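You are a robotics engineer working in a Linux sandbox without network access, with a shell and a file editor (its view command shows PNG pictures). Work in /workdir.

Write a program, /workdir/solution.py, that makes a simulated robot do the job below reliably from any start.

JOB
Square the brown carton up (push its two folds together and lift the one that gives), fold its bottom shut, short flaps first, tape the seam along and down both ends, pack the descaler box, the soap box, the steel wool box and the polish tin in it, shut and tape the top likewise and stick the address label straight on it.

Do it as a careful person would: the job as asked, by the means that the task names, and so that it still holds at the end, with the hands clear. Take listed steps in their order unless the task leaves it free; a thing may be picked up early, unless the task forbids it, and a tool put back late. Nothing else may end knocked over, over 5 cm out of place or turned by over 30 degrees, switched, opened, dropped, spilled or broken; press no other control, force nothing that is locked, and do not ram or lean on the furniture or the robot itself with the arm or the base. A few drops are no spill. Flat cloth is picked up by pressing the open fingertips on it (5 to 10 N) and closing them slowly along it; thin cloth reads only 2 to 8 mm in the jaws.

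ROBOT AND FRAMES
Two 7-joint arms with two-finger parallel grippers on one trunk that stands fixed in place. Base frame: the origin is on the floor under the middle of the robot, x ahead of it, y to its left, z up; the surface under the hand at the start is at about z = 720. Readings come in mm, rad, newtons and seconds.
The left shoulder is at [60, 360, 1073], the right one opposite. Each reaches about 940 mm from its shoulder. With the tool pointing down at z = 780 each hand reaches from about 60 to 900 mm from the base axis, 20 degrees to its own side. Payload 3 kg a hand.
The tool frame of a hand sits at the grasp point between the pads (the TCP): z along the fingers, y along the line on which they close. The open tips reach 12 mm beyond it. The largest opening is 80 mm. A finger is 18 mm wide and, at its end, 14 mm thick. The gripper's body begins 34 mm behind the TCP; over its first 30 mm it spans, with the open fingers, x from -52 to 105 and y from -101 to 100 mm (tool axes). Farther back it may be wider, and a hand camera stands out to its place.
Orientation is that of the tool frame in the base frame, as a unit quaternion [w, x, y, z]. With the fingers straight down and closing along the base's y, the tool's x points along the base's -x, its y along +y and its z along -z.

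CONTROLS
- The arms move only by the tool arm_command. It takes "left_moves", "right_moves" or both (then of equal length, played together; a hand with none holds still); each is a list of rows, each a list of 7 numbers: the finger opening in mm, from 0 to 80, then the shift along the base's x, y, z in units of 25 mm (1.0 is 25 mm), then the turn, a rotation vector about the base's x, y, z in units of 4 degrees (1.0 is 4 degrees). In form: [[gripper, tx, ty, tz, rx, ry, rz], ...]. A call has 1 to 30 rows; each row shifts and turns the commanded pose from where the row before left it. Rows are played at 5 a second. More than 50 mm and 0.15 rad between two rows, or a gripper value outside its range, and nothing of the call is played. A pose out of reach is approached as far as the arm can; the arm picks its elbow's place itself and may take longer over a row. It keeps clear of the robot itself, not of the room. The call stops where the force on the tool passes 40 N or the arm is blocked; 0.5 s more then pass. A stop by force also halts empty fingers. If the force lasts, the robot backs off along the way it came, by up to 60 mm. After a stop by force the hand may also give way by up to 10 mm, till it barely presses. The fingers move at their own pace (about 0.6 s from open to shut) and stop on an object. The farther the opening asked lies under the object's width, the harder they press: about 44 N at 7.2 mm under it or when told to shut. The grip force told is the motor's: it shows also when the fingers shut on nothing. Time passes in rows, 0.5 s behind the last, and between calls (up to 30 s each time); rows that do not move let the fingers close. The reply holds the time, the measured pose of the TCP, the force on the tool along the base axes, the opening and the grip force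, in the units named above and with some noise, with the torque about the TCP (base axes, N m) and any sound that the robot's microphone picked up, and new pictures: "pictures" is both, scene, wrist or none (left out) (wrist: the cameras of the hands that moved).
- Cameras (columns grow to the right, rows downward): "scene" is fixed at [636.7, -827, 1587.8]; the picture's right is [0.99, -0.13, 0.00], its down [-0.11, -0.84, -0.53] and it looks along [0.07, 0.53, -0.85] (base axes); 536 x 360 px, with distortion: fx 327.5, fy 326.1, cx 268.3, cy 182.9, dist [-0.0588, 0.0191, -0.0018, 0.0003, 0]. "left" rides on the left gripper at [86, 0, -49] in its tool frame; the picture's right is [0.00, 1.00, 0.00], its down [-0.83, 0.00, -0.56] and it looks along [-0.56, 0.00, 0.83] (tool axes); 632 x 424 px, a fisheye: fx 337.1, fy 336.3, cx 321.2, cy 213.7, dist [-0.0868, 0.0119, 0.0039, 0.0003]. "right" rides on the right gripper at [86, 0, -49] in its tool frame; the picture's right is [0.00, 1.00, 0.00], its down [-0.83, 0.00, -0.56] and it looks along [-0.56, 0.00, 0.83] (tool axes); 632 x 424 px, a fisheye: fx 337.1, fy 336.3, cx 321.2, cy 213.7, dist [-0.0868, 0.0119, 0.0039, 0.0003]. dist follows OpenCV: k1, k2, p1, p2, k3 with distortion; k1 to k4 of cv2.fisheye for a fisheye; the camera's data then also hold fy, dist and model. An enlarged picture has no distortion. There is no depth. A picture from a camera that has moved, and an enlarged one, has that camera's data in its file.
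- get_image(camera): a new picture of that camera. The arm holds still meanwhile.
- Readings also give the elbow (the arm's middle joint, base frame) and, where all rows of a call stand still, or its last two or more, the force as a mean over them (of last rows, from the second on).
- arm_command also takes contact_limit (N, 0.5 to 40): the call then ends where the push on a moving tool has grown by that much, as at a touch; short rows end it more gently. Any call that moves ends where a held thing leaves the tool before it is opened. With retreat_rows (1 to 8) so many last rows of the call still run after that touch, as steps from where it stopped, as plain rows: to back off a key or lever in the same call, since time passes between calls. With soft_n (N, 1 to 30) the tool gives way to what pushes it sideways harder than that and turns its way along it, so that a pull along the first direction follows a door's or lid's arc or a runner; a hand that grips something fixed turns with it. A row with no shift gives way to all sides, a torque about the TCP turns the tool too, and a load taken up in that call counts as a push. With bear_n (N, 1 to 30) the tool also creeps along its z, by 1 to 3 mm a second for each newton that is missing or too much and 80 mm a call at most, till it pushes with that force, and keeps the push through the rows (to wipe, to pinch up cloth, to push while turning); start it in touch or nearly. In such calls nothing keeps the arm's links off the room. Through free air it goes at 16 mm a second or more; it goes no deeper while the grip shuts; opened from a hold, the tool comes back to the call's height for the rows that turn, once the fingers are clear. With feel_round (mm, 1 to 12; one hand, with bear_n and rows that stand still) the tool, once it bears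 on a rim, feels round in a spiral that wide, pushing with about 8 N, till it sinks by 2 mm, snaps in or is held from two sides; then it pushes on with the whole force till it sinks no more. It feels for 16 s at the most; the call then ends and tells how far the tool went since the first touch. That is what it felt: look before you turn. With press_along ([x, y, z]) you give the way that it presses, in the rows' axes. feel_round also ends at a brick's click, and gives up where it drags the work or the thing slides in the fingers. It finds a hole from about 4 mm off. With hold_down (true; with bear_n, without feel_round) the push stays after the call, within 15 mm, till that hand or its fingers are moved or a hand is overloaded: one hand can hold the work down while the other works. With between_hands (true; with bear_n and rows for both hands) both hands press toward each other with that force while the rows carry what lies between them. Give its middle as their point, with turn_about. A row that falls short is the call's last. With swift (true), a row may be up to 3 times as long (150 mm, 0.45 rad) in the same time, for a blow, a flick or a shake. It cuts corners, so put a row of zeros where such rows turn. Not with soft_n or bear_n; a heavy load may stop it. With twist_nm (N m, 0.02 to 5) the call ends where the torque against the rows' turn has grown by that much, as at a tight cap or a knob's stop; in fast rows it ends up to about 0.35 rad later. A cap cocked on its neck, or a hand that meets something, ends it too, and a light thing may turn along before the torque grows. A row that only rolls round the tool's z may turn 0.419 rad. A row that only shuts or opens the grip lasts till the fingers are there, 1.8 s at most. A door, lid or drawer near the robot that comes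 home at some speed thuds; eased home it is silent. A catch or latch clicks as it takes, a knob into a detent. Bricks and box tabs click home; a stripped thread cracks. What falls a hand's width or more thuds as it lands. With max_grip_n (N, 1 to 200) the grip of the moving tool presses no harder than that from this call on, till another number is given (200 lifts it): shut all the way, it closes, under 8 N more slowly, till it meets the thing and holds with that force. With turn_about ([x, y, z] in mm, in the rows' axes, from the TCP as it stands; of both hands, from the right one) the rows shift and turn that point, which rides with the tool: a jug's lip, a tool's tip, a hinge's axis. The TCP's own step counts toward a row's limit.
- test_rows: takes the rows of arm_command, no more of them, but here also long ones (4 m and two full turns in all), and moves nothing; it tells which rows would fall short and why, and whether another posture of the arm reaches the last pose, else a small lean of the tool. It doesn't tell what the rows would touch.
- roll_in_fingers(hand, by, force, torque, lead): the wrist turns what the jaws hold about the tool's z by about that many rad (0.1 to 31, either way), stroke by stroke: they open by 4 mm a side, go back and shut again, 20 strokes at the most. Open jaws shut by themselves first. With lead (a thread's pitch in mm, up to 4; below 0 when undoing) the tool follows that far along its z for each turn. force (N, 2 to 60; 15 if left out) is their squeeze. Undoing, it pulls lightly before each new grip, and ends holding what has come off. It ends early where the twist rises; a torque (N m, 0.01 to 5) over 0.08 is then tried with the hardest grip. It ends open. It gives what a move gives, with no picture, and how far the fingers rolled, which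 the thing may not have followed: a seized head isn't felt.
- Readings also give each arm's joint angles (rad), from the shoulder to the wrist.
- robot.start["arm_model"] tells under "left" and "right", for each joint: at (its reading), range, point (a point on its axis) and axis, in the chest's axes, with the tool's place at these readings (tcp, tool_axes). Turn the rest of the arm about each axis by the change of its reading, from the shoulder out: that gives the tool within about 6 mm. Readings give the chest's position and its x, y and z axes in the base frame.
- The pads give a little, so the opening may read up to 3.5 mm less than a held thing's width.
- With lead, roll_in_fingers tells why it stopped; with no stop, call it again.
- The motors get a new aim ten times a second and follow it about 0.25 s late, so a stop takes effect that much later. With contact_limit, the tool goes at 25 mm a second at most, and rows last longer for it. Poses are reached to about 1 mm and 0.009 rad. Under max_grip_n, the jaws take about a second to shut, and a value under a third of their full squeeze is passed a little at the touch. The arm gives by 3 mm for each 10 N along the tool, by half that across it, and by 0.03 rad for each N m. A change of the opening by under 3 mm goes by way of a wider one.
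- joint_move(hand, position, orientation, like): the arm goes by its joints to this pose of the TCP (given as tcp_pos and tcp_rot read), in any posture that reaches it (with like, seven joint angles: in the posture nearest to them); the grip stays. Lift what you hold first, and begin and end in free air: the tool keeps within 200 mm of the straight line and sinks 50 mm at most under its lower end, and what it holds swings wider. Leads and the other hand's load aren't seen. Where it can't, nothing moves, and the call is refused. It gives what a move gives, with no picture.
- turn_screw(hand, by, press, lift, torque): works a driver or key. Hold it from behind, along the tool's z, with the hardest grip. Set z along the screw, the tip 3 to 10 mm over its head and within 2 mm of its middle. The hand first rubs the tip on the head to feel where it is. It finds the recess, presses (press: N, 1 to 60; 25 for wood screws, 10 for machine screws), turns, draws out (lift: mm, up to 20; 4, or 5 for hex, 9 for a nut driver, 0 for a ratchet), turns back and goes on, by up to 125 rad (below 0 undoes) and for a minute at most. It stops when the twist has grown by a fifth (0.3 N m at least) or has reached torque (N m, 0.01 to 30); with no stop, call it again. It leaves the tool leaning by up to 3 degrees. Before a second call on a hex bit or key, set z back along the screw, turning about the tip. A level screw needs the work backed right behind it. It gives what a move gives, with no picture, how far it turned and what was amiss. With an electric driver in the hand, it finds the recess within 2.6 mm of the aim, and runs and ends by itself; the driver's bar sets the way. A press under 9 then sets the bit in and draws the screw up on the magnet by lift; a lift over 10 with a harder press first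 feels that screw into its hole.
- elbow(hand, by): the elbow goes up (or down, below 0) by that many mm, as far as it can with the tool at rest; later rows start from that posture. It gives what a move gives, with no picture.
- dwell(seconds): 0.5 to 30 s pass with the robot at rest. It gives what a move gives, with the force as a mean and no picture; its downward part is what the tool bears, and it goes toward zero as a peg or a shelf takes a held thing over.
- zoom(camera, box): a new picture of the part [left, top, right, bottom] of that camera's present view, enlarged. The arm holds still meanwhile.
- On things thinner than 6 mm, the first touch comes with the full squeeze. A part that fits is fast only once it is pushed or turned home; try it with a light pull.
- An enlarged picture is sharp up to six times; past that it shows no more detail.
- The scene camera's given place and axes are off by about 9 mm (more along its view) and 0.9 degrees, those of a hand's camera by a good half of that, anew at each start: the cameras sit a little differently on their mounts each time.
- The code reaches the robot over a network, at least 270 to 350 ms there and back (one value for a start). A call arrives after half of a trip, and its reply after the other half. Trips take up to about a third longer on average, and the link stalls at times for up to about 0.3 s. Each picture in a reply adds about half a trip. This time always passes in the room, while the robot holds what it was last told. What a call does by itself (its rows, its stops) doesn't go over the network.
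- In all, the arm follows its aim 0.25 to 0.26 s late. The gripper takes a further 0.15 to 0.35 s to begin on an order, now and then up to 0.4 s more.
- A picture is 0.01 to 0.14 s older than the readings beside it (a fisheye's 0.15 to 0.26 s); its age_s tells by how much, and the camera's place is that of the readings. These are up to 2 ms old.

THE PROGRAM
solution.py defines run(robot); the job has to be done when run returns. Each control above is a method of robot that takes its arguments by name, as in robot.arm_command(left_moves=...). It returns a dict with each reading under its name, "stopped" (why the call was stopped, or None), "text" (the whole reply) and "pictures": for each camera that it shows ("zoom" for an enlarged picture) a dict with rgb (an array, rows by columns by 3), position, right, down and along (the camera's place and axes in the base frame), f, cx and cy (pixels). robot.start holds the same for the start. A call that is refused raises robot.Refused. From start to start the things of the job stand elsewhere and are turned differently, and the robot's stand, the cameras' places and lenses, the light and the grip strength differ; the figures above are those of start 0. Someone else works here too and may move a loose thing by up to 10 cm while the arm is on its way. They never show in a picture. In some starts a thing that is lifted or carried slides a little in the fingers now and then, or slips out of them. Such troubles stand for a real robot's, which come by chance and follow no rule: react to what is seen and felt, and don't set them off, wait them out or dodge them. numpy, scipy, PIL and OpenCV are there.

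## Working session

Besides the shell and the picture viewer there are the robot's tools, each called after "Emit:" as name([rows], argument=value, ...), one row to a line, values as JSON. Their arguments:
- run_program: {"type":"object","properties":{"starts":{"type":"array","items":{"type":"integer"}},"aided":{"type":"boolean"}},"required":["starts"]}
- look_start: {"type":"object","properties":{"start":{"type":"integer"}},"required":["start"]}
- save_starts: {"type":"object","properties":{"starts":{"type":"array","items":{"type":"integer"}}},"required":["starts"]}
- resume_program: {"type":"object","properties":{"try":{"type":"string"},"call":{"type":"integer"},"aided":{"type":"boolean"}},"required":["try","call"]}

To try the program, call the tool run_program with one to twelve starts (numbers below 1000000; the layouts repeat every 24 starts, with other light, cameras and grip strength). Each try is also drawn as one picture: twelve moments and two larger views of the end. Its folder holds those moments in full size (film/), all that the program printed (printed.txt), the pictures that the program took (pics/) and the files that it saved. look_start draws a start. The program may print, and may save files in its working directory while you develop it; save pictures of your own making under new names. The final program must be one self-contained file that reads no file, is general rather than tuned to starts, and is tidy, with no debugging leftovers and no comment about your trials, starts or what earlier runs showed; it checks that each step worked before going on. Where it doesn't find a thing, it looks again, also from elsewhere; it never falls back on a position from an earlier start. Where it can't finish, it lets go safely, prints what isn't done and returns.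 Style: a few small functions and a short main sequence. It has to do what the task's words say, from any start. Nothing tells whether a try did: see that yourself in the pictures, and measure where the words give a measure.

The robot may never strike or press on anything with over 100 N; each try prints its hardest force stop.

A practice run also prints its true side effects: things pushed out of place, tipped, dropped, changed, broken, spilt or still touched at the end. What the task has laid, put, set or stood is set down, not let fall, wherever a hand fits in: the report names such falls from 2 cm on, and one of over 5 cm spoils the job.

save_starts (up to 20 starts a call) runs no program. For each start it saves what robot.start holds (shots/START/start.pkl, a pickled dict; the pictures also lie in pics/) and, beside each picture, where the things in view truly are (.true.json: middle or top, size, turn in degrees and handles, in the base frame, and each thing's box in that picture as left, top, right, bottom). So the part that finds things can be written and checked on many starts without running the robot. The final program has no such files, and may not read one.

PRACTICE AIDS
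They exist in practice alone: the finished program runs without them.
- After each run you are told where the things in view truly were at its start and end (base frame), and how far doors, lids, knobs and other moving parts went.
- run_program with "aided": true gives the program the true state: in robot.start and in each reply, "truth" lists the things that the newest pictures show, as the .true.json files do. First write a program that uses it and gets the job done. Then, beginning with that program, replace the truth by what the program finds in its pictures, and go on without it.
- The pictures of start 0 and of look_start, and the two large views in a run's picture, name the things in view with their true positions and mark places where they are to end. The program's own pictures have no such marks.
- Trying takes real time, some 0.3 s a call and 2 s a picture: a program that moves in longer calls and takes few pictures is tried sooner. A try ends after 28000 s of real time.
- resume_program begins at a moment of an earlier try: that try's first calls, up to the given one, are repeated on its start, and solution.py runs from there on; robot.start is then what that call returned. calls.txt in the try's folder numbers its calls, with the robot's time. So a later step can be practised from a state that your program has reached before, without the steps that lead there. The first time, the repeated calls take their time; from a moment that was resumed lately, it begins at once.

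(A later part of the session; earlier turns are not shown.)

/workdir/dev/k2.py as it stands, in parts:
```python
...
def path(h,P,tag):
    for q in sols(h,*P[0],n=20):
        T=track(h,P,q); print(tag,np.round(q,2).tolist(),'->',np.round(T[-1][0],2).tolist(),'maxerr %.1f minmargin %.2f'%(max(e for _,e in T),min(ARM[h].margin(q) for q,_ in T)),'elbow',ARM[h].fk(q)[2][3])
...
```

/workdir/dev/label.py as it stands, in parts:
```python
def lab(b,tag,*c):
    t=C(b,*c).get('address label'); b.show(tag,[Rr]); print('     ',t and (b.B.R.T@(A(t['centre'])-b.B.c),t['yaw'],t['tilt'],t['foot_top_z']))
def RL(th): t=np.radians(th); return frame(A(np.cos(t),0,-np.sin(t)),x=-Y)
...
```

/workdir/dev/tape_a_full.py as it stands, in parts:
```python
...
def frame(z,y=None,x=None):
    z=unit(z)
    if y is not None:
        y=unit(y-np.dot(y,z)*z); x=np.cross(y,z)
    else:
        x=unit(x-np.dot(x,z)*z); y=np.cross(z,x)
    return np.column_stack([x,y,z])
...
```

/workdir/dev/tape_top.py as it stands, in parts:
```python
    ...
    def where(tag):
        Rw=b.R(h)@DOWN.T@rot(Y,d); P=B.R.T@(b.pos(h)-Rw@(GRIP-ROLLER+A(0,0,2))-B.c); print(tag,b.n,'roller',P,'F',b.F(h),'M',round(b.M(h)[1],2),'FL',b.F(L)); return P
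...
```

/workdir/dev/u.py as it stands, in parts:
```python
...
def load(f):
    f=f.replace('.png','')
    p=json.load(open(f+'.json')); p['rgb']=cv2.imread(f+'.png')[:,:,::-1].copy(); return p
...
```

```bash
cd /workdir; ls runs | tail -13; ls -la runs/054*
```

```text
053_start21
054_start0
054_start1
054_start11
054_start12
054_start14
054_start17
054_start2
054_start3
054_start4
054_start6
054_start8
054_start9
runs/054_start0:
total 11148
drwxr-xr-x  4 agent agent     4096 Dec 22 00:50 .
drwxr-xr-x 65 agent agent     4096 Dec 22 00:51 ..
-rw-r--r--  1 agent agent      122 Jan  1  1970 calls.txt
drwxr-xr-x  2 agent agent     4096 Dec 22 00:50 film
-rw-r--r--  1 agent agent  1114823 Jan  1  1970 film.png
drwxr-xr-x  2 agent agent     4096 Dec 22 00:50 pics
-rw-r--r--  1 agent agent     1231 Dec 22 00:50 printed.txt
-rw-r--r--  1 agent agent     7376 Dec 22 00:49 solution.py
-rw-r--r--  1 agent agent 10263365 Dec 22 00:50 survey.pkl

runs/054_start1:
total 11180
drwxr-xr-x  4 agent agent     4096 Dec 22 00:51 .
drwxr-xr-x 65 agent agent     4096 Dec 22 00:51 ..
-rw-r--r--  1 agent agent      123 Jan  1  1970 calls.txt
drwxr-xr-x  2 agent agent     4096 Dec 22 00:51 film
-rw-r--r--  1 agent agent  1150506 Jan  1  1970 film.png
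drwxr-xr-x  2 agent agent     4096 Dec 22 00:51 pics
-rw-r--r--  1 agent agent     1242 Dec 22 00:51 printed.txt
-rw-r--r--  1 agent agent     7376 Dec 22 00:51 solution.py
-rw-r--r--  1 agent agent 10263255 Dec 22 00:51 survey.pkl

runs/054_start11:
total 11212
drwxr-xr-x  4 agent agent     4096 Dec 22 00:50 .
drwxr-xr-x 65 agent agent     4096 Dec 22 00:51 ..
-rw-r--r--  1 agent agent      123 Jan  1  1970 calls.txt
drwxr-xr-x  2 agent agent     4096 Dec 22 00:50 film
-rw-r--r--  1 agent agent  1181521 Jan  1  1970 film.png
drwxr-xr-x  2 agent agent     4096 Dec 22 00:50 pics
-rw-r--r--  1 agent agent     1240 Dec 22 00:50 printed.txt
-rw-r--r--  1 agent agent     7376 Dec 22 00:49 solution.py
-rw-r--r--  1 agent agent 10263334 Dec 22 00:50 survey.pkl

runs/054_start12:
total 11228
drwxr-xr-x  4 agent agent     4096 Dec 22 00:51 .
drwxr-xr-x 65 agent agent     4096 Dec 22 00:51 ..
-rw-r--r--  1 agent agent      123 Jan  1  1970 calls.txt
drwxr-xr-x  2 agent agent     4096 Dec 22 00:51 film
-rw-r--r--  1 agent agent  1196772 Jan  1  1970 film.png
drwxr-xr-x  2 agent agent     4096 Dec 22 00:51 pics
-rw-r--r--  1 agent agent     1227 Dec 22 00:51 printed.txt
-rw-r--r--  1 agent agent     7376 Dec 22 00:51 solution.py
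-rw-r--r--  1 agent agent 10263414 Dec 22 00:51 survey.pkl

runs/054_start14:
total 11168
drwxr-xr-x  4 agent agent     4096 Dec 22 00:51 .
drwxr-xr-x 65 agent agent     4096 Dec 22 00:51 ..
-rw-r--r--  1 agent agent      122 Jan  1  1970 calls.txt
drwxr-xr-x  2 agent agent     4096 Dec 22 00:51 film
-rw-r--r--  1 agent agent  1136080 Jan  1  1970 film.png
drwxr-xr-x  2 agent agent     4096 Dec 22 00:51 pics
-rw-r--r--  1 agent agent     1240 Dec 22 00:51 printed.txt
-rw-r--r--  1 agent agent     7376 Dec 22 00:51 solution.py
-rw-r--r--  1 agent agent 10263458 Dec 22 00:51 survey.pkl

runs/054_start17:
total 11248
drwxr-xr-x  4 agent agent     4096 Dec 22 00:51 .
drwxr-xr-x 65 agent agent     4096 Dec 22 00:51 ..
-rw-r--r--  1 agent agent      123 Jan  1  1970 calls.txt
drwxr-xr-x  2 agent agent     4096 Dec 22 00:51 film
-rw-r--r--  1 agent agent  1219956 Jan  1  1970 film.png
drwxr-xr-x  2 agent agent     4096 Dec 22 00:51 pics
-rw-r--r--  1 agent agent     1229 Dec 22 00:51 printed.txt
-rw-r--r--  1 agent agent     7376 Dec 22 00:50 solution.py
-rw-r--r--  1 agent agent 10263149 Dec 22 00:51 survey.pkl

runs/054_start2:
total 11188
drwxr-xr-x  4 agent agent     4096 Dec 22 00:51 .
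drwxr-xr-x 65 agent agent     4096 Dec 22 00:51 ..
-rw-r--r--  1 agent agent      123 Jan  1  1970 calls.txt
drwxr-xr-x  2 agent agent     4096 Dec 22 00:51 film
-rw-r--r--  1 agent agent  1157049 Jan  1  1970 film.png
drwxr-xr-x  2 agent agent     4096 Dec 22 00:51 pics
-rw-r--r--  1 agent agent     1240 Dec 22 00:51 printed.txt
-rw-r--r--  1 agent agent     7376 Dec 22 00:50 solution.py
-rw-r--r--  1 agent agent 10263341 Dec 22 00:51 survey.pkl

runs/054_start3:
total 11188
drwxr-xr-x  4 agent agent     4096 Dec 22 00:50 .
drwxr-xr-x 65 agent agent     4096 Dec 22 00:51 ..
-rw-r--r--  1 agent agent      122 Jan  1  1970 calls.txt
drwxr-xr-x  2 agent agent     4096 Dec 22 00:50 film
-rw-r--r--  1 agent agent  1158897 Jan  1  1970 film.png
drwxr-xr-x  2 agent agent     4096 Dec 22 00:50 pics
-rw-r--r--  1 agent agent     1232 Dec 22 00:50 printed.txt
-rw-r--r--  1 agent agent     7376 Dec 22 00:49 solution.py
-rw-r--r--  1 agent agent 10262733 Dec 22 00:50 survey.pkl

runs/054_start4:
total 11172
drwxr-xr-x  4 agent agent     4096 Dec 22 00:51 .
drwxr-xr-x 65 agent agent     4096 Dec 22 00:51 ..
-rw-r--r--  1 agent agent      123 Jan  1  1970 calls.txt
drwxr-xr-x  2 agent agent     4096 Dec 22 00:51 film
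-rw-r--r--  1 agent agent  1141486 Jan  1  1970 film.png
drwxr-xr-x  2 agent agent     4096 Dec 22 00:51 pics
-rw-r--r--  1 agent agent     1239 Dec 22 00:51 printed.txt
-rw-r--r--  1 agent agent     7376 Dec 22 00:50 solution.py
-rw-r--r--  1 agent agent 10263632 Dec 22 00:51 survey.pkl

runs/054_start6:
total 11172
drwxr-xr-x  4 agent agent     4096 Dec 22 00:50 .
drwxr-xr-x 65 agent agent     4096 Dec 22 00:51 ..
-rw-r--r--  1 agent agent      123 Jan  1  1970 calls.txt
drwxr-xr-x  2 agent agent     4096 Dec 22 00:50 film
-rw-r--r--  1 agent agent  1139768 Jan  1  1970 film.png
drwxr-xr-x  2 agent agent     4096 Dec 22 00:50 pics
-rw-r--r--  1 agent agent     1231 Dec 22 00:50 printed.txt
-rw-r--r--  1 agent agent     7376 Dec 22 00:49 solution.py
-rw-r--r--  1 agent agent 10263070 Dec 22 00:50 survey.pkl

runs/054_start8:
total 11188
drwxr-xr-x  4 agent agent     4096 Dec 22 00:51 .
drwxr-xr-x 65 agent agent     4096 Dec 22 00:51 ..
-rw-r--r--  1 agent agent      123 Jan  1  1970 calls.txt
drwxr-xr-x  2 agent agent     4096 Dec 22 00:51 film
-rw-r--r--  1 agent agent  1157846 Jan  1  1970 film.png
drwxr-xr-x  2 agent agent     4096 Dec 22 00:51 pics
-rw-r--r--  1 agent agent     1241 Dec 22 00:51 printed.txt
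-rw-r--r--  1 agent agent     7376 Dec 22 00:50 solution.py
-rw-r--r--  1 agent agent 10263311 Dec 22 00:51 survey.pkl

runs/054_start9:
total 11152
drwxr-xr-x  4 agent agent     4096 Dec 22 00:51 .
drwxr-xr-x 65 agent agent     4096 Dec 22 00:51 ..
-rw-r--r--  1 agent agent      122 Jan  1  1970 calls.txt
drwxr-xr-x  2 agent agent     4096 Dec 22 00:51 film
-rw-r--r--  1 agent agent  1122220 Jan  1  1970 film.png
drwxr-xr-x  2 agent agent     4096 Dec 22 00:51 pics
-rw-r--r--  1 agent agent     1241 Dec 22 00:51 printed.txt
-rw-r--r--  1 agent agent     7376 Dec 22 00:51 solution.py
-rw-r--r--  1 agent agent 10262672 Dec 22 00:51 survey.pkl
```

```bash
cd /workdir
python3 - <<'EOF'
import pickle,cv2,numpy as np
ims=[]
for s in (0,9,17):
    S=pickle.load(open(f'runs/054_start{s}/survey.pkl','rb'))
    if s==0:
        print(S[1].keys()); print({k:v for k,v in S[1]['pictures']['right'].items() if k!='rgb'}); print(S[1]['text'][-900:])
    ims.append(np.hstack([cv2.resize(r['pictures']['right']['rgb'],(380,255),interpolation=cv2.INTER_AREA) for r in S[1:]]))
    if s!=17: ims.append(np.hstack([cv2.resize(r['pictures']['left']['rgb'],(380,255),interpolation=cv2.INTER_AREA) for r in S[1:]]))
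cv2.imwrite('view/t.png',np.vstack(ims)[:,:,::-1]); print(cv2.__version__,hasattr(cv2,'SIFT_create'))
EOF
```

```text
dict_keys(['stopped', 'text', 'clock', 'left_tcp_pos', 'left_tcp_rot', 'left_contact_force', 'left_mean force', 'left_moment', 'left_opening', 'left_finger_force', 'left_joint angles', 'left_elbow', 'right_tcp_pos', 'right_tcp_rot', 'right_contact_force', 'right_mean force', 'right_moment', 'right_opening', 'right_finger_force', 'right_joint angles', 'right_elbow', "left joints allow a turn about the tool's z of", "right joints allow a turn about the tool's z of", 'chest position', 'chest axes', 'truth', 'pictures'])
{'position': array([ 568.3, -348. , 1167.1]), 'right': array([1.2e-03, 1.0e+00, 2.0e-04]), 'down': array([ 0.9445, -0.0012,  0.3286]), 'along': array([ 3.286e-01, -3.000e-04, -9.445e-01]), 'f': 337.1, 'cx': 321.2, 'cy': 213.7, 'fy': 336.3, 'dist': array([-0.0868,  0.0119,  0.0039,  0.0003]), 'model': 'fisheye', 'age_s': 0.255}
t_tcp_pos: [640.9, 62.1, 1100.2]
left_tcp_rot: [-0.131, 0.001, 0.991, 0.001]
left_contact_force: [-1.1, 0.7, 0.2]
left_mean force: [-0.23, 0.26, 0.39]
left_moment: [0.02, -0.02, 0.02]
left_opening: 79.9
left_finger_force: 0.0
left_joint angles: [0.375, 0.497, 0.089, 1.264, 0.07, 1.62, 0.45]
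left_elbow: [266.2, 272.1, 1310.2]
right_tcp_pos: [638.7, -348.3, 1097.5]
right_tcp_rot: [-0.13, 0.0, 0.991, 0.001]
right_contact_force: [-0.4, 0.8, 0.8]
right_mean force: [-0.11, 0.35, 0.84]
right_moment: [0.02, 0.0, 0.0]
right_opening: 80.0
right_finger_force: 0.0
right_joint angles: [-0.115, 0.248, 0.15, 1.637, -0.026, 1.522, 0.04]
right_elbow: [213.6, -363.9, 1358.5]
left joints allow a turn about the tool's z of: [4.363, -1.745]
right joints allow a turn about the tool's z of: [2.094, -3.665]
chest position: [0.2, 0.1, 1073.0]
chest axes: [[1.0, 0.0001, 0.0], [-0.0001, 1.0, 0.0], [0.0, 0.0, 1.0]]
4.12.0 True
```

View /workdir/view/t.png

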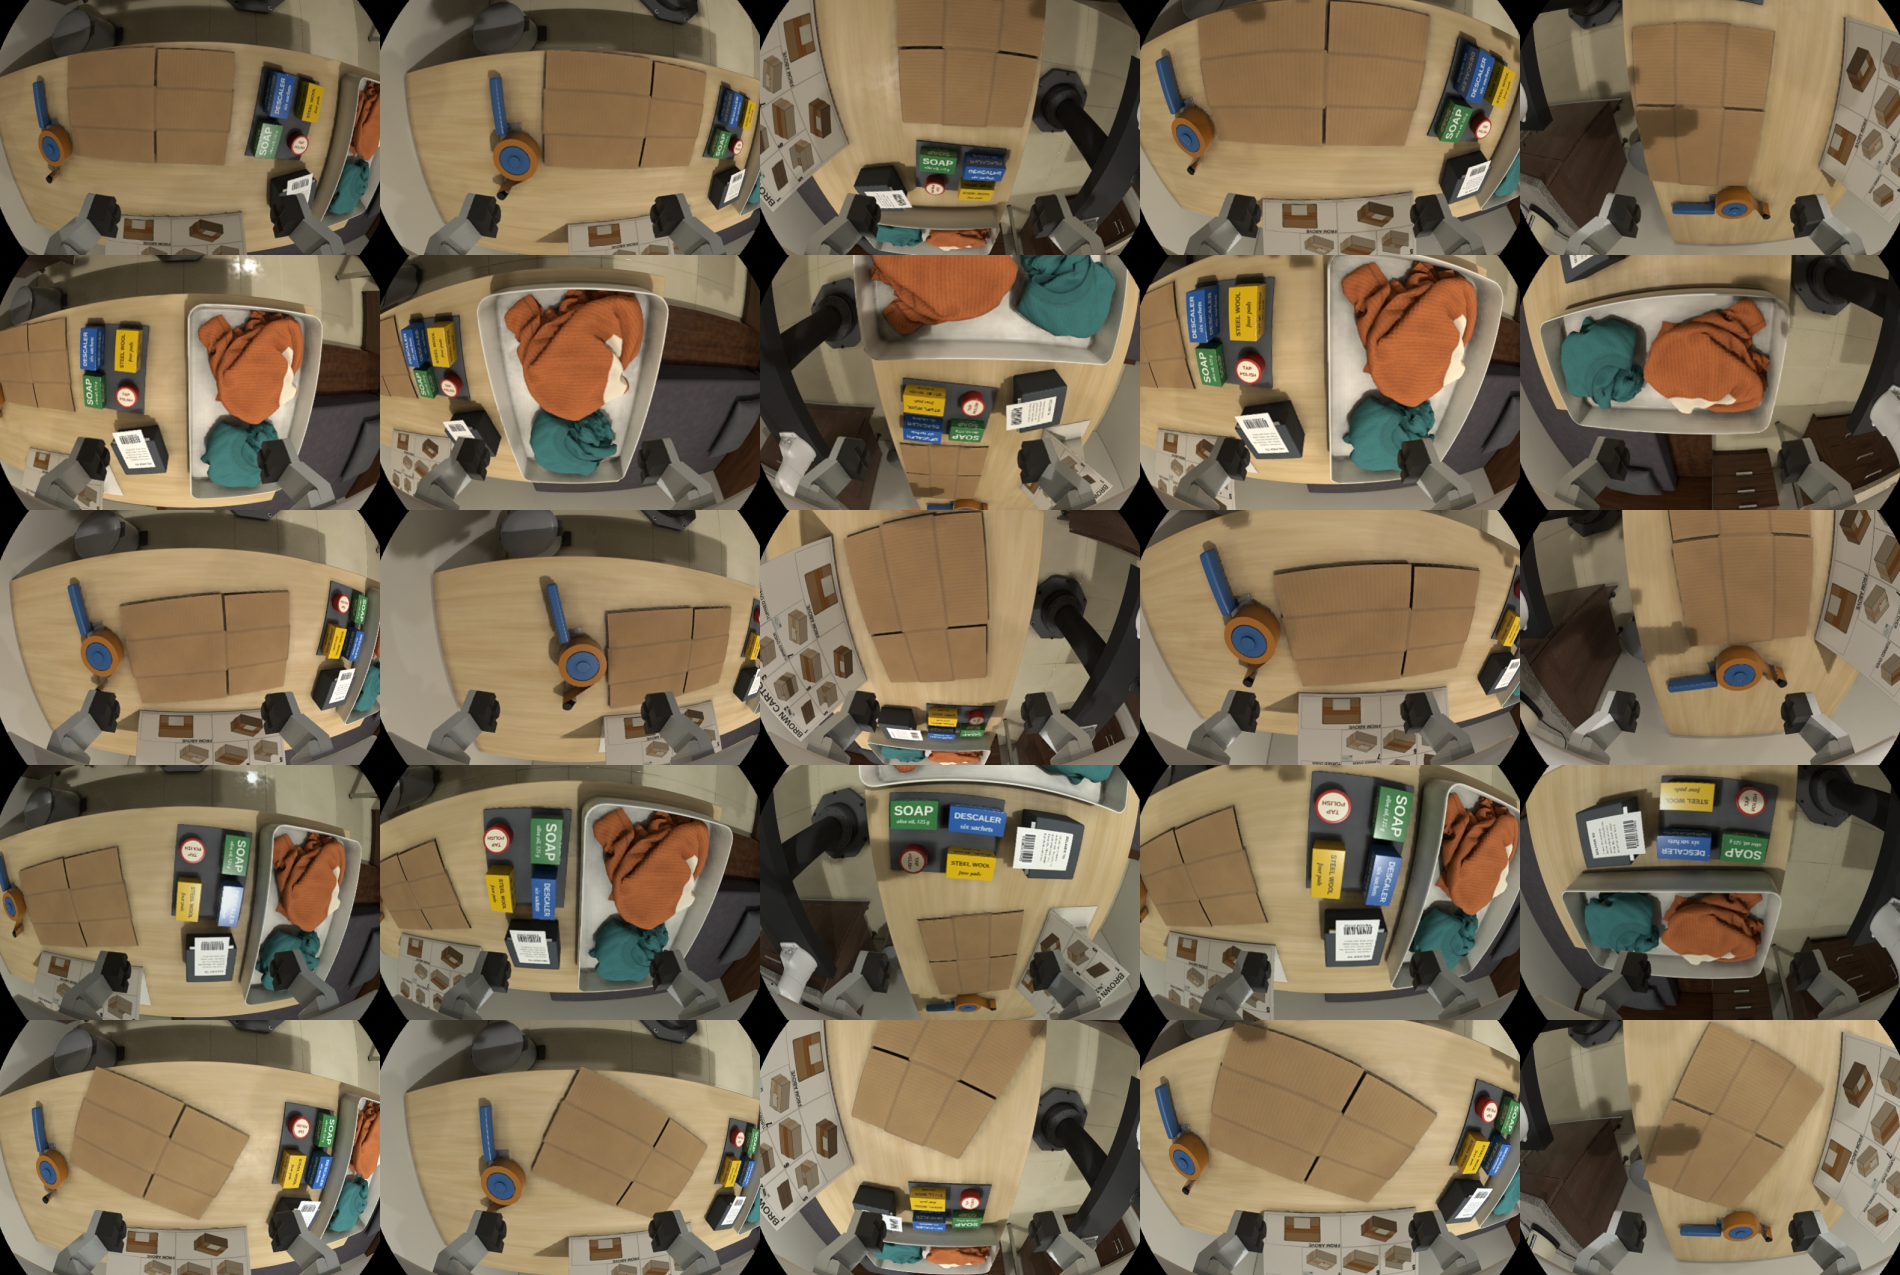

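```bash
mkdir -p /workdir/src; cd /workdir; cat > src/a_base.py <<'EOF'
"""Squares a flat carton up, shuts and tapes its bottom, packs it, shuts and tapes its top and labels it.

Lengths are in mm, angles in degrees, forces in N. A carton's own frame has x along its seam.
"""
import itertools

import cv2
import numpy as np
from scipy.optimize import least_squares
from scipy.spatial.transform import Rotation

LEFT, RIGHT = 'left', 'right'
X, Y, Z = np.eye(3)
TABLE = 720.0


class Failed(Exception):
    """A step that could not be done."""


def vec(*values):
    return np.array(values, float)


def unit(v):
    return v / np.linalg.norm(v, axis=-1, keepdims=True)


def sin(angle):
    return np.sin(np.radians(angle))


def cos(angle):
    return np.cos(np.radians(angle))


def rot(axis, angle):
    return Rotation.from_rotvec(unit(axis) * np.radians(angle)).as_matrix()


def tool(fingers, camera):
    """The tool's axes, given where its fingers point and on which side its camera is."""
    z = unit(fingers)
    x = unit(camera - (camera @ z) * z)
    return np.column_stack([x, np.cross(z, x), z])


def wrap(angle, period=360):
    return (angle + period / 2) % period - period / 2


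DOWN, CAMERA_LEFT, CAMERA_RIGHT = tool(-Z, -X), tool(-Z, Y), tool(-Z, -Y)


class Place:
    """A level frame; calling it turns its own coordinates into the base's."""

    def __init__(self, x, y, yaw, z=TABLE, score=0.0):
        self.origin, self.yaw, self.axes, self.score = vec(x, y, z), yaw, rot(Z, yaw), score

    def __call__(self, x, y, z):
        return self.origin + self.axes @ vec(x, y, z)

    def local(self, point):
        return (point - self.origin) @ self.axes

    def near(self, other, shift, turn):
        return np.linalg.norm((self.origin - other.origin)[:2]) < shift and abs(wrap(self.yaw - other.yaw)) < turn

EOF
cat > src/b_vision.py <<'EOF'

# ---------------------------------------------------------------- pictures

class View:
    """A picture of a hand's camera; mount is how far that camera sits off its given place."""

    def __init__(self, picture, mount):
        self.picture, self.rgb = picture, picture['rgb']
        given = np.column_stack([picture['right'], picture['down'], picture['along']])
        self.origin = picture['position'] + given @ mount[:3]
        self.axes = given @ Rotation.from_rotvec(np.radians(mount[3:])).as_matrix()
        self.centre, self.focal = vec(picture['cx'], picture['cy']), vec(picture['f'], picture['fy'])
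        self.edges = {}

    def _stretch(self, angle):
        k, a2 = self.picture['dist'], angle * angle
        return 1 + a2 * (k[0] + a2 * (k[1] + a2 * (k[2] + a2 * k[3])))

    def project(self, points):
        p = (points - self.origin) @ self.axes
        radius = np.hypot(p[..., 0], p[..., 1]) + 1e-9
        angle = np.arctan2(radius, p[..., 2])
        return self.centre + self.focal * p[..., :2] * (angle * self._stretch(angle) / radius)[..., None]

    def rays(self, pixels):
        p = (pixels - self.centre) / self.focal
        angle = radius = np.hypot(p[..., 0], p[..., 1]) + 1e-9
        for _ in range(10):
            angle = radius / self._stretch(angle)
        return np.concatenate([p * (np.sin(angle) / radius)[..., None], np.cos(angle)[..., None]], -1) @ self.axes.T

    def sees(self, pixels):
        """Which pixels lie in the lens's circle and clear of the open fingers."""
        u, v = np.moveaxis(pixels - self.centre, -1, 0)
        inside = (pixels > 3).all(-1) & (pixels < vec(*self.rgb.shape[1::-1]) - 4).all(-1) & (u * u + v * v < 315 ** 2)
        return inside & ((v < 85) | (np.abs(u) < 110))

    def colours(self, points):
        """The colours at points in space; NaN where the picture does not show them."""
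        pixels = self.project(points)
        found = sample(self.rgb.astype(np.float32), pixels)
        found[~self.sees(pixels)] = np.nan
        return found


def sample(image, pixels):
    """Bilinear lookup."""
    u = np.clip(pixels[..., 0], 0, image.shape[1] - 1.001)
    v = np.clip(pixels[..., 1], 0, image.shape[0] - 1.001)
    i, j = v.astype(int), u.astype(int)
    a, b = (v - i)[..., None], (u - j)[..., None]
    return (image[i, j] * (1 - b) + image[i, j + 1] * b) * (1 - a) + (image[i + 1, j] * (1 - b) + image[i + 1, j + 1] * b) * a


def calibrate(pictures):
    """Finds the camera's mount: the one with which the rays to one spot from different pictures meet."""
    sift, matcher, spots = cv2.SIFT_create(contrastThreshold=0.02), cv2.BFMatcher(), []
    for picture in pictures:
        keys, marks = sift.detectAndCompute(cv2.cvtColor(picture['rgb'], cv2.COLOR_RGB2GRAY), None)
        pixels = np.array([key.pt for key in keys]) - 0.25
        seen = View(picture, np.zeros(6)).sees(pixels)
        spots.append((pixels[seen], marks[seen]))
    pairs = []
    for i, j in itertools.combinations(range(len(pictures)), 2):
        good = [a for a, b in matcher.knnMatch(spots[i][1], spots[j][1], k=2) if a.distance < 0.75 * b.distance]
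        pairs.append((i, j, spots[i][0][[m.queryIdx for m in good]], spots[j][0][[m.trainIdx for m in good]]))

    def misses(mount):
        views, parts = [View(picture, mount) for picture in pictures], []
        for i, j, first, second in pairs:
            base, a, b = unit(views[j].origin - views[i].origin), views[i].rays(first), views[j].rays(second)
            across_a, across_b = np.cross(base, a), np.cross(base, b)
            parts.append(np.sum(across_a * b, -1) / np.sqrt(np.sum(across_a ** 2 + across_b ** 2, -1)) * views[i].focal[0])
        return np.concatenate(parts + [mount / vec(6, 6, 6, 0.6, 0.6, 0.6)])

    mount = np.zeros(6)
    for scale in (4, 1.5, 0.5):
        mount = least_squares(misses, mount, loss='cauchy', f_scale=scale, x_scale=vec(10, 10, 10, 1, 1, 1)).x
    return mount, int(np.sum(np.abs(misses(mount)) < 1))

EOF
cat > dev/t_cal.py <<'EOF'
import sys,pickle,time
exec(open('/workdir/src/a_base.py').read()+open('/workdir/src/b_vision.py').read())
np.set_printoptions(precision=2,suppress=True,linewidth=200)
for s in (0,1,2,3,4,6,8,9,11,12,14,17):
    S=pickle.load(open(f'/workdir/runs/054_start{s}/survey.pkl','rb'))
    for h in (RIGHT,LEFT):
        P=[r['pictures'][h] for r in S[1:]]; t=time.time(); m,n=calibrate(P); dt=time.time()-t
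        m2,n2=calibrate([P[i] for i in (0,2,4)]+[S[0]['pictures'][h]])
        print(s,h[0],m,n,'|',m2-m,n2,'%.1fs'%dt)
EOF
python3 dev/t_cal.py
```

```text
0 r [-0.79  0.51  7.18  0.6  -0.17 -0.38] 438 | [ 1.37  1.47 -3.    0.05 -0.25  0.39] 223 1.7s
0 l [6.18 4.39 4.33 0.32 0.12 0.15] 505 | [-0.25 -0.56  0.49 -0.01  0.06 -0.13] 333 1.9s
1 r [-9.36 -2.55  6.94 -0.1   0.48 -0.13] 453 | [ 2.47  3.63 -4.2   0.18 -0.25  0.  ] 254 1.7s
1 l [ 1.04  3.44 -3.22 -0.34  0.22 -0.23] 628 | [ 1.22 -0.34 -0.09  0.01 -0.18  0.03] 341 1.7s
2 r [-0.19 -2.15  2.65 -0.08 -0.03 -0.29] 463 | [-0.08  2.32 -1.43  0.1   0.06 -0.18] 155 1.5s
2 l [-4.11 -4.33 -1.91 -0.31  0.66  0.14] 658 | [ 0.34 -0.76  0.49 -0.03 -0.05  0.04] 421 2.0s
3 r [ 0.52 -2.56  1.64 -0.08  0.24  0.1 ] 328 | [ 0.68  0.73 -1.82  0.01 -0.02 -0.13] 192 1.6s
3 l [-1.6   4.42  6.47  0.05  0.55 -0.16] 573 | [ 0.35  0.32  0.22  0.03  0.02 -0.22] 388 2.1s
4 r [ 2.99  0.16  0.68 -0.57 -0.3  -0.38] 594 | [-0.19 -0.3  -0.1   0.01  0.05 -0.06] 254 1.5s
4 l [-2.9   1.91 -2.13 -0.31 -0.17 -0.39] 513 | [ 0.71  1.45  0.17  0.01 -0.05  0.03] 97 1.2s
6 r [ 1.36  0.15  9.25 -0.33  0.56 -0.13] 348 | [-0.13  1.04 -0.83  0.04  0.1  -0.25] 252 1.2s
6 l [ 4.41  0.1  -1.76 -0.24 -0.44 -0.25] 522 | [-0.4   0.2   1.13  0.07  0.06  0.01] 210 1.4s
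8 r [-3.07  0.02 -2.51  0.64  0.36 -0.53] 313 | [ 0.75  1.48 -4.18  0.02 -0.08  0.07] 249 1.3s
8 l [ 2.42  1.89 -3.16 -0.11  0.15 -0.18] 611 | [ 0.16  2.36 -0.96  0.2   0.01 -0.1 ] 357 1.5s
9 r [ 2.29  1.54 -0.02 -0.51 -0.15 -0.25] 366 | [ 0.07  0.55  0.44  0.01  0.01 -0.09] 231 1.7s
9 l [-5.32  0.08 -2.58  0.08  0.41 -0.25] 805 | [-0.03  1.52 -0.79  0.07  0.06 -0.17] 473 1.9s
11 r [-2.3  -2.54  8.19  0.07 -0.16  0.45] 576 | [ 0.71  0.14 -1.76  0.09  0.   -0.23] 221 1.8s
11 l [ 7.51 -2.4  -2.24  0.06  0.09 -0.24] 528 | [ 1.94 -0.83  2.47  0.11 -0.34  0.5 ] 171 1.6s
12 r [-2.88 -1.28  9.25  0.05 -0.07  0.02] 391 | [-0.03 -0.53 -1.14 -0.02  0.02 -0.02] 281 1.3s
12 l [ 1.66  1.96 -0.69  0.24  0.34  0.02] 552 | [ 0.4  -0.18 -0.27 -0.01 -0.04 -0.02] 394 1.3s
14 r [ 0.33 -1.1  -3.97 -0.55  0.19  0.51] 379 | [-0.04  1.99 -3.5   0.05  0.07 -0.14] 274 1.1s
14 l [-0.08 -2.24  8.61 -0.37 -0.12 -0.27] 655 | [-0.22  0.12 -0.67 -0.01  0.06 -0.09] 391 1.8s
17 r [-2.2  -0.52 -0.14  0.09 -0.13 -0.31] 490 | [ 0.12  3.34 -4.08  0.11 -0.03  0.04] 182 2.4s
17 l [ 0.78 -5.48 -0.28 -0.11  0.19 -0.25] 643 | [-0.03  0.41  0.73  0.19 -0.02  0.19] 165 1.8s
```

```bash
cd /workdir; ls src
python3 - <<'EOF'
import pickle,numpy as np
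for s in (0,1,2,3,4,6,8,9,11,12,14,17):
    S=pickle.load(open(f'runs/054_start{s}/survey.pkl','rb'))
    T={t['name']:t for r in S for t in r['truth']}
    print(s,[(T[n]['centre'],T[n]['yaw']) if n in T else None for n in ('blue tape gun','grey board','wash basket')], S[0]['left_tcp_pos'],S[0]['right_tcp_pos'])
print(T['wash basket'],T['grey board'])
EOF
```

```text
a_base.py
b_vision.py
0 [([726.0, -752.0, 749.0], 3.0), ([689.0, -125.0, 723.0], 83.0), ([800.0, 205.0, 762.0], -90.0)] [656.0, 39.1, 1014.6] [501.6, -475.9, 993.9]
1 [([727.0, -653.0, 749.0], 6.0), ([661.0, 23.0, 723.0], 100.0), ([800.0, 305.0, 762.0], -90.0)] [567.0, 120.8, 1011.1] [473.1, -315.1, 1006.8]
2 [([734.0, -639.0, 749.0], -7.0), ([674.0, 11.0, 723.0], -86.0), ([800.0, 305.0, 762.0], -90.0)] [616.5, 104.3, 1055.1] [428.6, -322.6, 971.0]
3 [([717.0, -694.0, 749.0], 16.0), ([734.0, 11.0, 723.0], -12.0), ([800.0, 305.0, 762.0], -90.0)] [628.1, 128.0, 1049.9] [463.6, -350.0, 1058.3]
4 [([728.0, -795.0, 749.0], 22.0), ([674.0, -90.0, 723.0], -86.0), ([800.0, 205.0, 762.0], -90.0)] [444.7, 528.1, 1052.4] [462.7, -422.6, 999.5]
6 [([717.0, -683.0, 749.0], 19.0), ([664.0, 16.0, 723.0], 172.0), ([800.0, 305.0, 762.0], -90.0)] [478.1, 82.5, 1017.1] [551.1, -314.6, 994.1]
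8 [([723.0, -682.0, 749.0], 26.0), ([676.0, 34.0, 723.0], -95.0), ([800.0, 305.0, 762.0], -90.0)] [594.3, 175.2, 1069.4] [561.4, -413.0, 1065.9]
9 [([727.0, -594.0, 749.0], 13.0), ([678.0, 99.0, 723.0], -95.0), ([800.0, 355.0, 762.0], -90.0)] [628.3, 215.0, 1017.1] [519.5, -276.6, 987.2]
11 [([715.0, -748.0, 749.0], -2.0), ([696.0, -102.0, 723.0], -78.0), ([800.0, 205.0, 762.0], -90.0)] [483.1, 43.9, 1013.3] [394.9, -367.9, 1048.3]
12 [([722.0, -692.0, 749.0], -9.0), ([681.0, -5.0, 723.0], 100.0), ([800.0, 305.0, 762.0], -90.0)] [624.7, 104.6, 1051.6] [553.5, -411.2, 1059.5]
14 [([725.0, -651.0, 749.0], -10.0), ([705.0, -3.0, 723.0], 104.0), ([800.0, 305.0, 762.0], -90.0)] [663.6, 138.2, 981.3] [524.0, -327.7, 1022.3]
17 [None, ([715.0, -55.0, 723.0], -92.0), ([800.0, 205.0, 762.0], -90.0)] [437.8, 543.2, 1069.8] [433.6, -351.8, 986.4]
{'name': 'wash basket', 'centre': [800.0, 205.0, 762.0], 'size': [290.0, 500.0, 85.0], 'yaw': -90.0, 'tilt': 0, 'foot_top_z': [720.0, 805.0]} {'name': 'grey board', 'centre': [715.0, -55.0, 723.0], 'size': [170.0, 220.0, 6.0], 'yaw': -92.0, 'tilt': 0, 'foot_top_z': [720.0, 726.0]}
```

```bash
cd /workdir; cat >> src/b_vision.py <<'EOF'

def edge_maps(view, spread):
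    """For each of eight directions, how clearly an edge runs that way within spread pixels (0 to 1)."""
    if spread not in view.edges:
        if spread:
            disc = cv2.getStructuringElement(cv2.MORPH_ELLIPSE, (2 * spread + 1,) * 2)
            maps = [cv2.dilate(m, disc) for m in edge_maps(view, 0)]
        else:
            light = cv2.GaussianBlur(np.log(view.rgb.astype(np.float32) + 20), (0, 0), 0.7)
            du, dv = cv2.Sobel(light, -1, 1, 0, scale=1 / 8), cv2.Sobel(light, -1, 0, 1, scale=1 / 8)
            across = [np.linalg.norm(dv * cos(a) - du * sin(a), axis=-1) for a in np.arange(8) * 22.5]
            clear = [np.maximum(across[k] - across[k - 4], 0) for k in range(8)]
            seen = view.sees(np.dstack(np.meshgrid(np.arange(light.shape[1]), np.arange(light.shape[0]))))
            maps = [np.where(seen, c / (c + 0.06), 0.1).astype(np.float32) for c in clear]
        view.edges[spread] = np.stack(maps)
    return view.edges[spread]


def outline(*corners):
    """The lines round a polygon."""
    return list(zip(corners, corners[1:] + corners[:1]))


def rectangle(length, width, z, x=0, y=0):
    return outline(*[(x + a * length / 2, y + b * width / 2, z) for a, b in ((1, 1), (-1, 1), (-1, -1), (1, -1))])


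def circle(radius, z, x=0, y=0):
    return outline(*[(x + radius * cos(a), y + radius * sin(a), z) for a in range(0, 360, 15)])


def match(views, lines, poses, spread=0, count=300):
    """How well the lines of a model lie on edges in the views, for each of the poses (x, y, yaw, z)."""
    lines = np.array(lines, float)
    lengths = np.linalg.norm(lines[:, 1] - lines[:, 0], axis=1)
    along = np.interp((np.arange(count) + 0.5) / count * lengths.sum(), np.r_[0, lengths.cumsum()], np.arange(len(lines) + 1))
    start, end = np.moveaxis(lines[along.astype(int)], 1, 0)
    points = start + (end - start) * (along % 1)[:, None]
    total = np.zeros(len(poses))
    for yaw in np.unique(poses[:, 2]):
        chosen = poses[:, 2] == yaw
        placed = points @ rot(Z, yaw).T + poses[chosen][:, None, [0, 1, 3]]
        middle = placed.mean(0)
        for view in views:
            way = view.project(middle + unit(end - start) @ rot(Z, yaw).T) - view.project(middle)
            kind = np.round(np.arctan2(way[:, 1], way[:, 0]) * 8 / np.pi).astype(int) % 8
            maps = edge_maps(view, spread)
            pixels = np.clip(view.project(placed), 0, vec(*maps.shape[:0:-1]) - 1)
            pixels[..., 1] += kind * maps.shape[1]
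            total[chosen] += sample(maps.reshape(-1, maps.shape[2], 1), pixels).mean((1, 2))
    return total / len(views)


def grid(middle, reach, turn, step, turn_step):
    shifts = np.arange(-(reach // step), reach // step + 1) * step
    turns = np.arange(-(turn // turn_step), turn // turn_step + 1) * turn_step
    return middle + np.array(list(itertools.product(shifts, shifts, turns, [0])))


def fit(views, lines, guess, reach, turn):
    """The place of a model within reach and turn of a guess; its score tells how well it lies on edges."""
    turn_step = np.degrees(6 / np.linalg.norm(np.array(lines, float)[..., :2], axis=-1).max())
    poses = grid(vec(*guess.origin[:2], guess.yaw, guess.origin[2]), reach, turn, 5, turn_step)
    scores, found = match(views, lines, poses, 3, 90), []
    for _ in range(5):
        pose = poses[scores.argmax()]
        scores[(np.abs(poses - pose) < vec(8, 8, 1.5 * turn_step, 1)).all(1)] = 0
        for step, spread in ((2, 1), (1, 0), (0.4, 0)):
            nearby = grid(pose, 2 * step, 2 * step * turn_step / 5, step, step * turn_step / 5)
            fine = match(views, lines, nearby, spread)
            pose = nearby[fine.argmax()]
        found.append(Place(*pose, score=fine.max()))
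    return max(found, key=lambda place: place.score)


def tinted(colours, hue, saturation, value=0.12):
    """Which colours have a hue (degrees) and a saturation in the given ranges."""
    shown = np.nan_to_num(colours).astype(np.float32).reshape(-1, 1, 3) / 255
    h, s, v = np.moveaxis(cv2.cvtColor(shown, cv2.COLOR_RGB2HSV).reshape(colours.shape), -1, 0)
    return ((h - hue[0]) % 360 <= hue[1] - hue[0]) & (s >= saturation[0]) & (s <= saturation[1]) & (v > value)


def patch(place, xs, ys, z, step=2):
    """Points over a level rectangle of a frame."""
    x, y = np.meshgrid(np.arange(xs[0], xs[1] + 1, step), np.arange(ys[0], ys[1] + 1, step))
    return np.dstack([x, y, np.full(x.shape, z)]) @ place.axes.T + place.origin

EOF
cat > dev/tv.py <<'EOF'
import sys,pickle,time,glob,os
exec(''.join(open(f).read() for f in sorted(glob.glob('/workdir/src/[a-c]_*.py'))))
np.set_printoptions(precision=1,suppress=True,linewidth=200)
STARTS=(0,1,2,3,4,6,8,9,11,12,14,17)
def survey(s):
    S=pickle.load(open(f'/workdir/runs/054_start{s}/survey.pkl','rb')); T={t['name']:t for r in S for t in r['truth']}
    f=f'/tmp/m{s}.pkl'
    if not os.path.exists(f): pickle.dump({h:calibrate([r['pictures'][h] for r in S[1:]])[0] for h in (LEFT,RIGHT)},open(f,'wb'))
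    M=pickle.load(open(f,'rb'))
    return {h:[View(r['pictures'][h],M[h]) for r in S[1:]] for h in M},T
def ortho(v,place,xs,ys,z,step=1): return np.nan_to_num(v.colours(patch(place,xs,ys,z,step))).astype(np.uint8)[::-1]
def save(f,im): cv2.imwrite(f,np.ascontiguousarray(im[:,:,::-1]))
def draw(v,lines,place,col=(255,0,255),im=None):
    im=v.rgb.copy() if im is None else im
    for a,b in lines:
        for t in np.linspace(0,1,max(2,int(np.linalg.norm(vec(*a)-vec(*b))/8))):
            u=v.project(place(*(vec(*a)*(1-t)+vec(*b)*t))); 
            if 0<=u[0]<im.shape[1]-1 and 0<=u[1]<im.shape[0]-1: im[int(round(u[1])),int(round(u[0]))]=col
    return im
def err(p,t,dyaw=0,per=360): return vec(*(p.origin[:2]-t['centre'][:2]),wrap(p.yaw-t['yaw']-dyaw,per))
EOF
cat > dev/t1.py <<'EOF'
exec(open('/workdir/dev/tv.py').read())
ims=[]
for s in (1,9):
    V,T=survey(s); t=T['blue tape gun']; g=Place(*t['centre'][:2],t['yaw'],0)
    ims.append(np.vstack([ortho(V[RIGHT][1],g,(-170,170),(-80,80),z,.5) for z in (766,775)]))
    t=T['brown carton']; c=Place(*t['centre'][:2],t['yaw']+90,0); im=ortho(V[RIGHT][0],c,(-160,160),(-320,150),731,.735); ims.append(im[:ims[0].shape[0]] if im.shape[0]>ims[0].shape[0] else np.pad(im,((0,ims[0].shape[0]-im.shape[0]),(0,0),(0,0))))
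save('/workdir/view/t.png',np.hstack(ims[:3]))
EOF
python3 dev/t1.py
```

```text
(no output)
```

View /workdir/view/t.png

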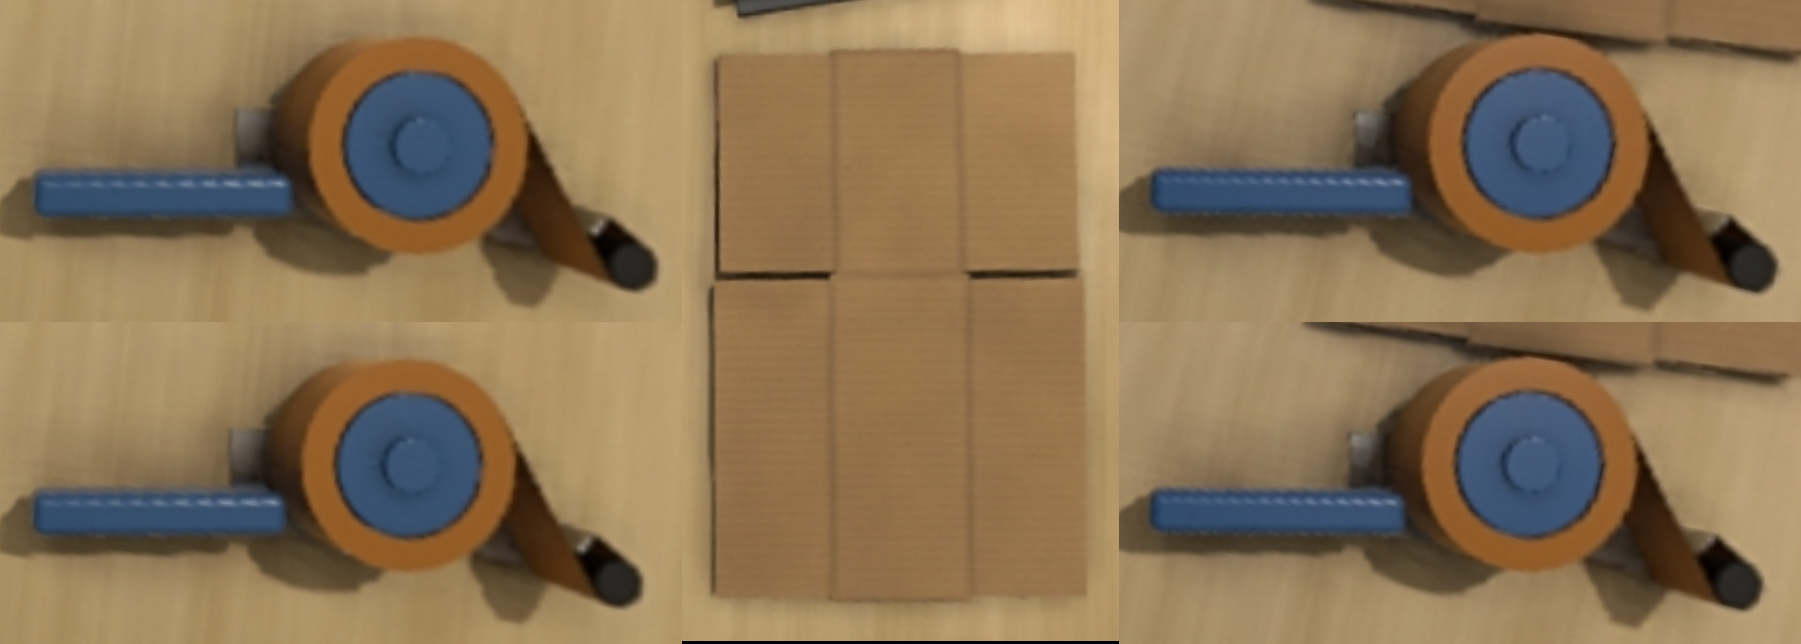

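```bash
cd /workdir; cat > src/c_things.py <<'EOF'

# ---------------------------------------------------------------- the things and how they look

def mirrored(lines, axis):
    flip = np.where(np.arange(3) == axis, -1, 1)
    return list(lines) + [(vec(*a) * flip, vec(*b) * flip) for a, b in lines]


def flat_carton(rise=2.0):
    """The flat carton, about the middle of its lower long wall, with its short walls at an angle."""
    def short(x, s):
        return x, 114 - s * cos(rise), 5.5 + s * sin(rise)

    def long(x, s):
        return x, short(x, 168)[1] - s, short(x, 168)[2] + 2
    return mirrored([(short(0, 0), short(47, 0)), (short(47, 4), short(131.5, 4)), (short(131.5, 4), short(131.5, 164)),
                     (short(47, 164), short(131.5, 164)), (long(51, 1), long(137, 1)), (long(137, 1), long(137, 235)),
                     (long(0, 235), long(137, 235))], 0)


TAPE_GUN = (rectangle(127, 20, 44, -89, -17) + circle(53.5, 55, 34, 8) + circle(37, 55, 34, 8) + circle(12, 55, 140, -50.5))
LABEL, LABEL_HEIGHT = rectangle(114, 76, 0), 795.0
BOARD, BOARD_TOP = rectangle(220, 170, 6), 726.0
BASKET, BASKET_TOP = rectangle(498, 288, 85), 805.0
GOODS = {'steel wool box': ((90, 50, 42), (40, 66), 0.68), 'polish tin': ((54, 54, 31), (340, 372), 0.55),
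         'soap box': ((85, 54, 32), (95, 165), 0.3), 'descaler box': ((95, 45, 50), (196, 245), 0.35)}

EOF
cat > dev/t1.py <<'EOF'
exec(open('/workdir/dev/tv.py').read())
E={}
for s in STARTS:
    V,T=survey(s); o=[]; t0=time.time()
    def rep(k,p,t,dyaw=0,per=360):
        e=err(p,t,dyaw,per); E.setdefault(k,[]).append([*e,p.score*100])
    for i in (0,3):
        t=T['brown carton']; p=fit([V[RIGHT][i]],flat_carton(),Place(700,-290,0),120,33); rep(f'flat{i}',p,t,90)
    if 'blue tape gun' in T:
        for i in (1,4): t=T['blue tape gun']; p=fit([V[RIGHT][i]],TAPE_GUN,Place(725,-690,5),130,30); rep(f'gun{i}',p,t)
    for h,i in ((LEFT,0),(LEFT,2),(LEFT,3),(RIGHT,2)):
        t=T['address label']; p=fit([V[h][i]],LABEL,Place(*t['centre'][:2],0,795),20,30); rep(f'label{h}{i}',p,t,90)
    p=fit([V[LEFT][0]],BASKET,Place(800,280,0),120,10); rep('basket',p,T['wash basket'],90)
    print(s,round(time.time()-t0),end='; ',flush=True)
print()
for k,v in E.items(): v=np.array(v); print(k,'mean',v.mean(0),'sd',v.std(0),'max',np.abs(v-v.mean(0)).max(0),'minscore',v[:,3].min().round())
EOF
python3 dev/t1.py
```

```text
0 19; 1 22; 2 25; 3 19; 4 18; 6 19; 8 19; 9 20; 11 17; 12 15; 14 17; 17 11; 
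flat0 mean [-0.6  2.2  0.2 54.1] sd [1.2 0.8 0.4 2.3] max [2.2 1.6 0.6 4.4] minscore 50.0
flat3 mean [-1.   2.4  0.  54. ] sd [1.3 0.7 0.5 5.4] max [2.  1.  0.9 8.8] minscore 45.0
gun1 mean [ 0.2  1.3  0.6 69.2] sd [1.4 0.9 0.5 2.4] max [2.8 1.7 1.  3.7] minscore 66.0
gun4 mean [ 1.5  5.3  0.1 70.2] sd [1.  1.7 0.3 1.7] max [2.1 2.7 0.5 2.5] minscore 68.0
labelleft0 mean [ 0.6  0.   0.3 81.2] sd [1.2 1.  0.6 5.9] max [ 2.6  2.   1.7 14.5] minscore 67.0
labelleft2 mean [ 0.5  0.1  0.  84.7] sd [1.1 0.9 0.3 1.9] max [2.9 1.9 0.6 4.2] minscore 81.0
labelleft3 mean [-0.   0.1  0.1 80.1] sd [1.9 0.9 0.4 8.4] max [ 4.4  1.5  0.9 14.7] minscore 65.0
labelright2 mean [-1.1 -2.5  0.8 58.9] sd [ 1.5  4.2  0.9 12.8] max [ 3.9  6.7  2.2 24. ] minscore 41.0
basket mean [-1.6 -0.6 -0.1 58.3] sd [0.6 1.3 0.2 2.8] max [1.  3.  0.4 4.6] minscore 54.0
```

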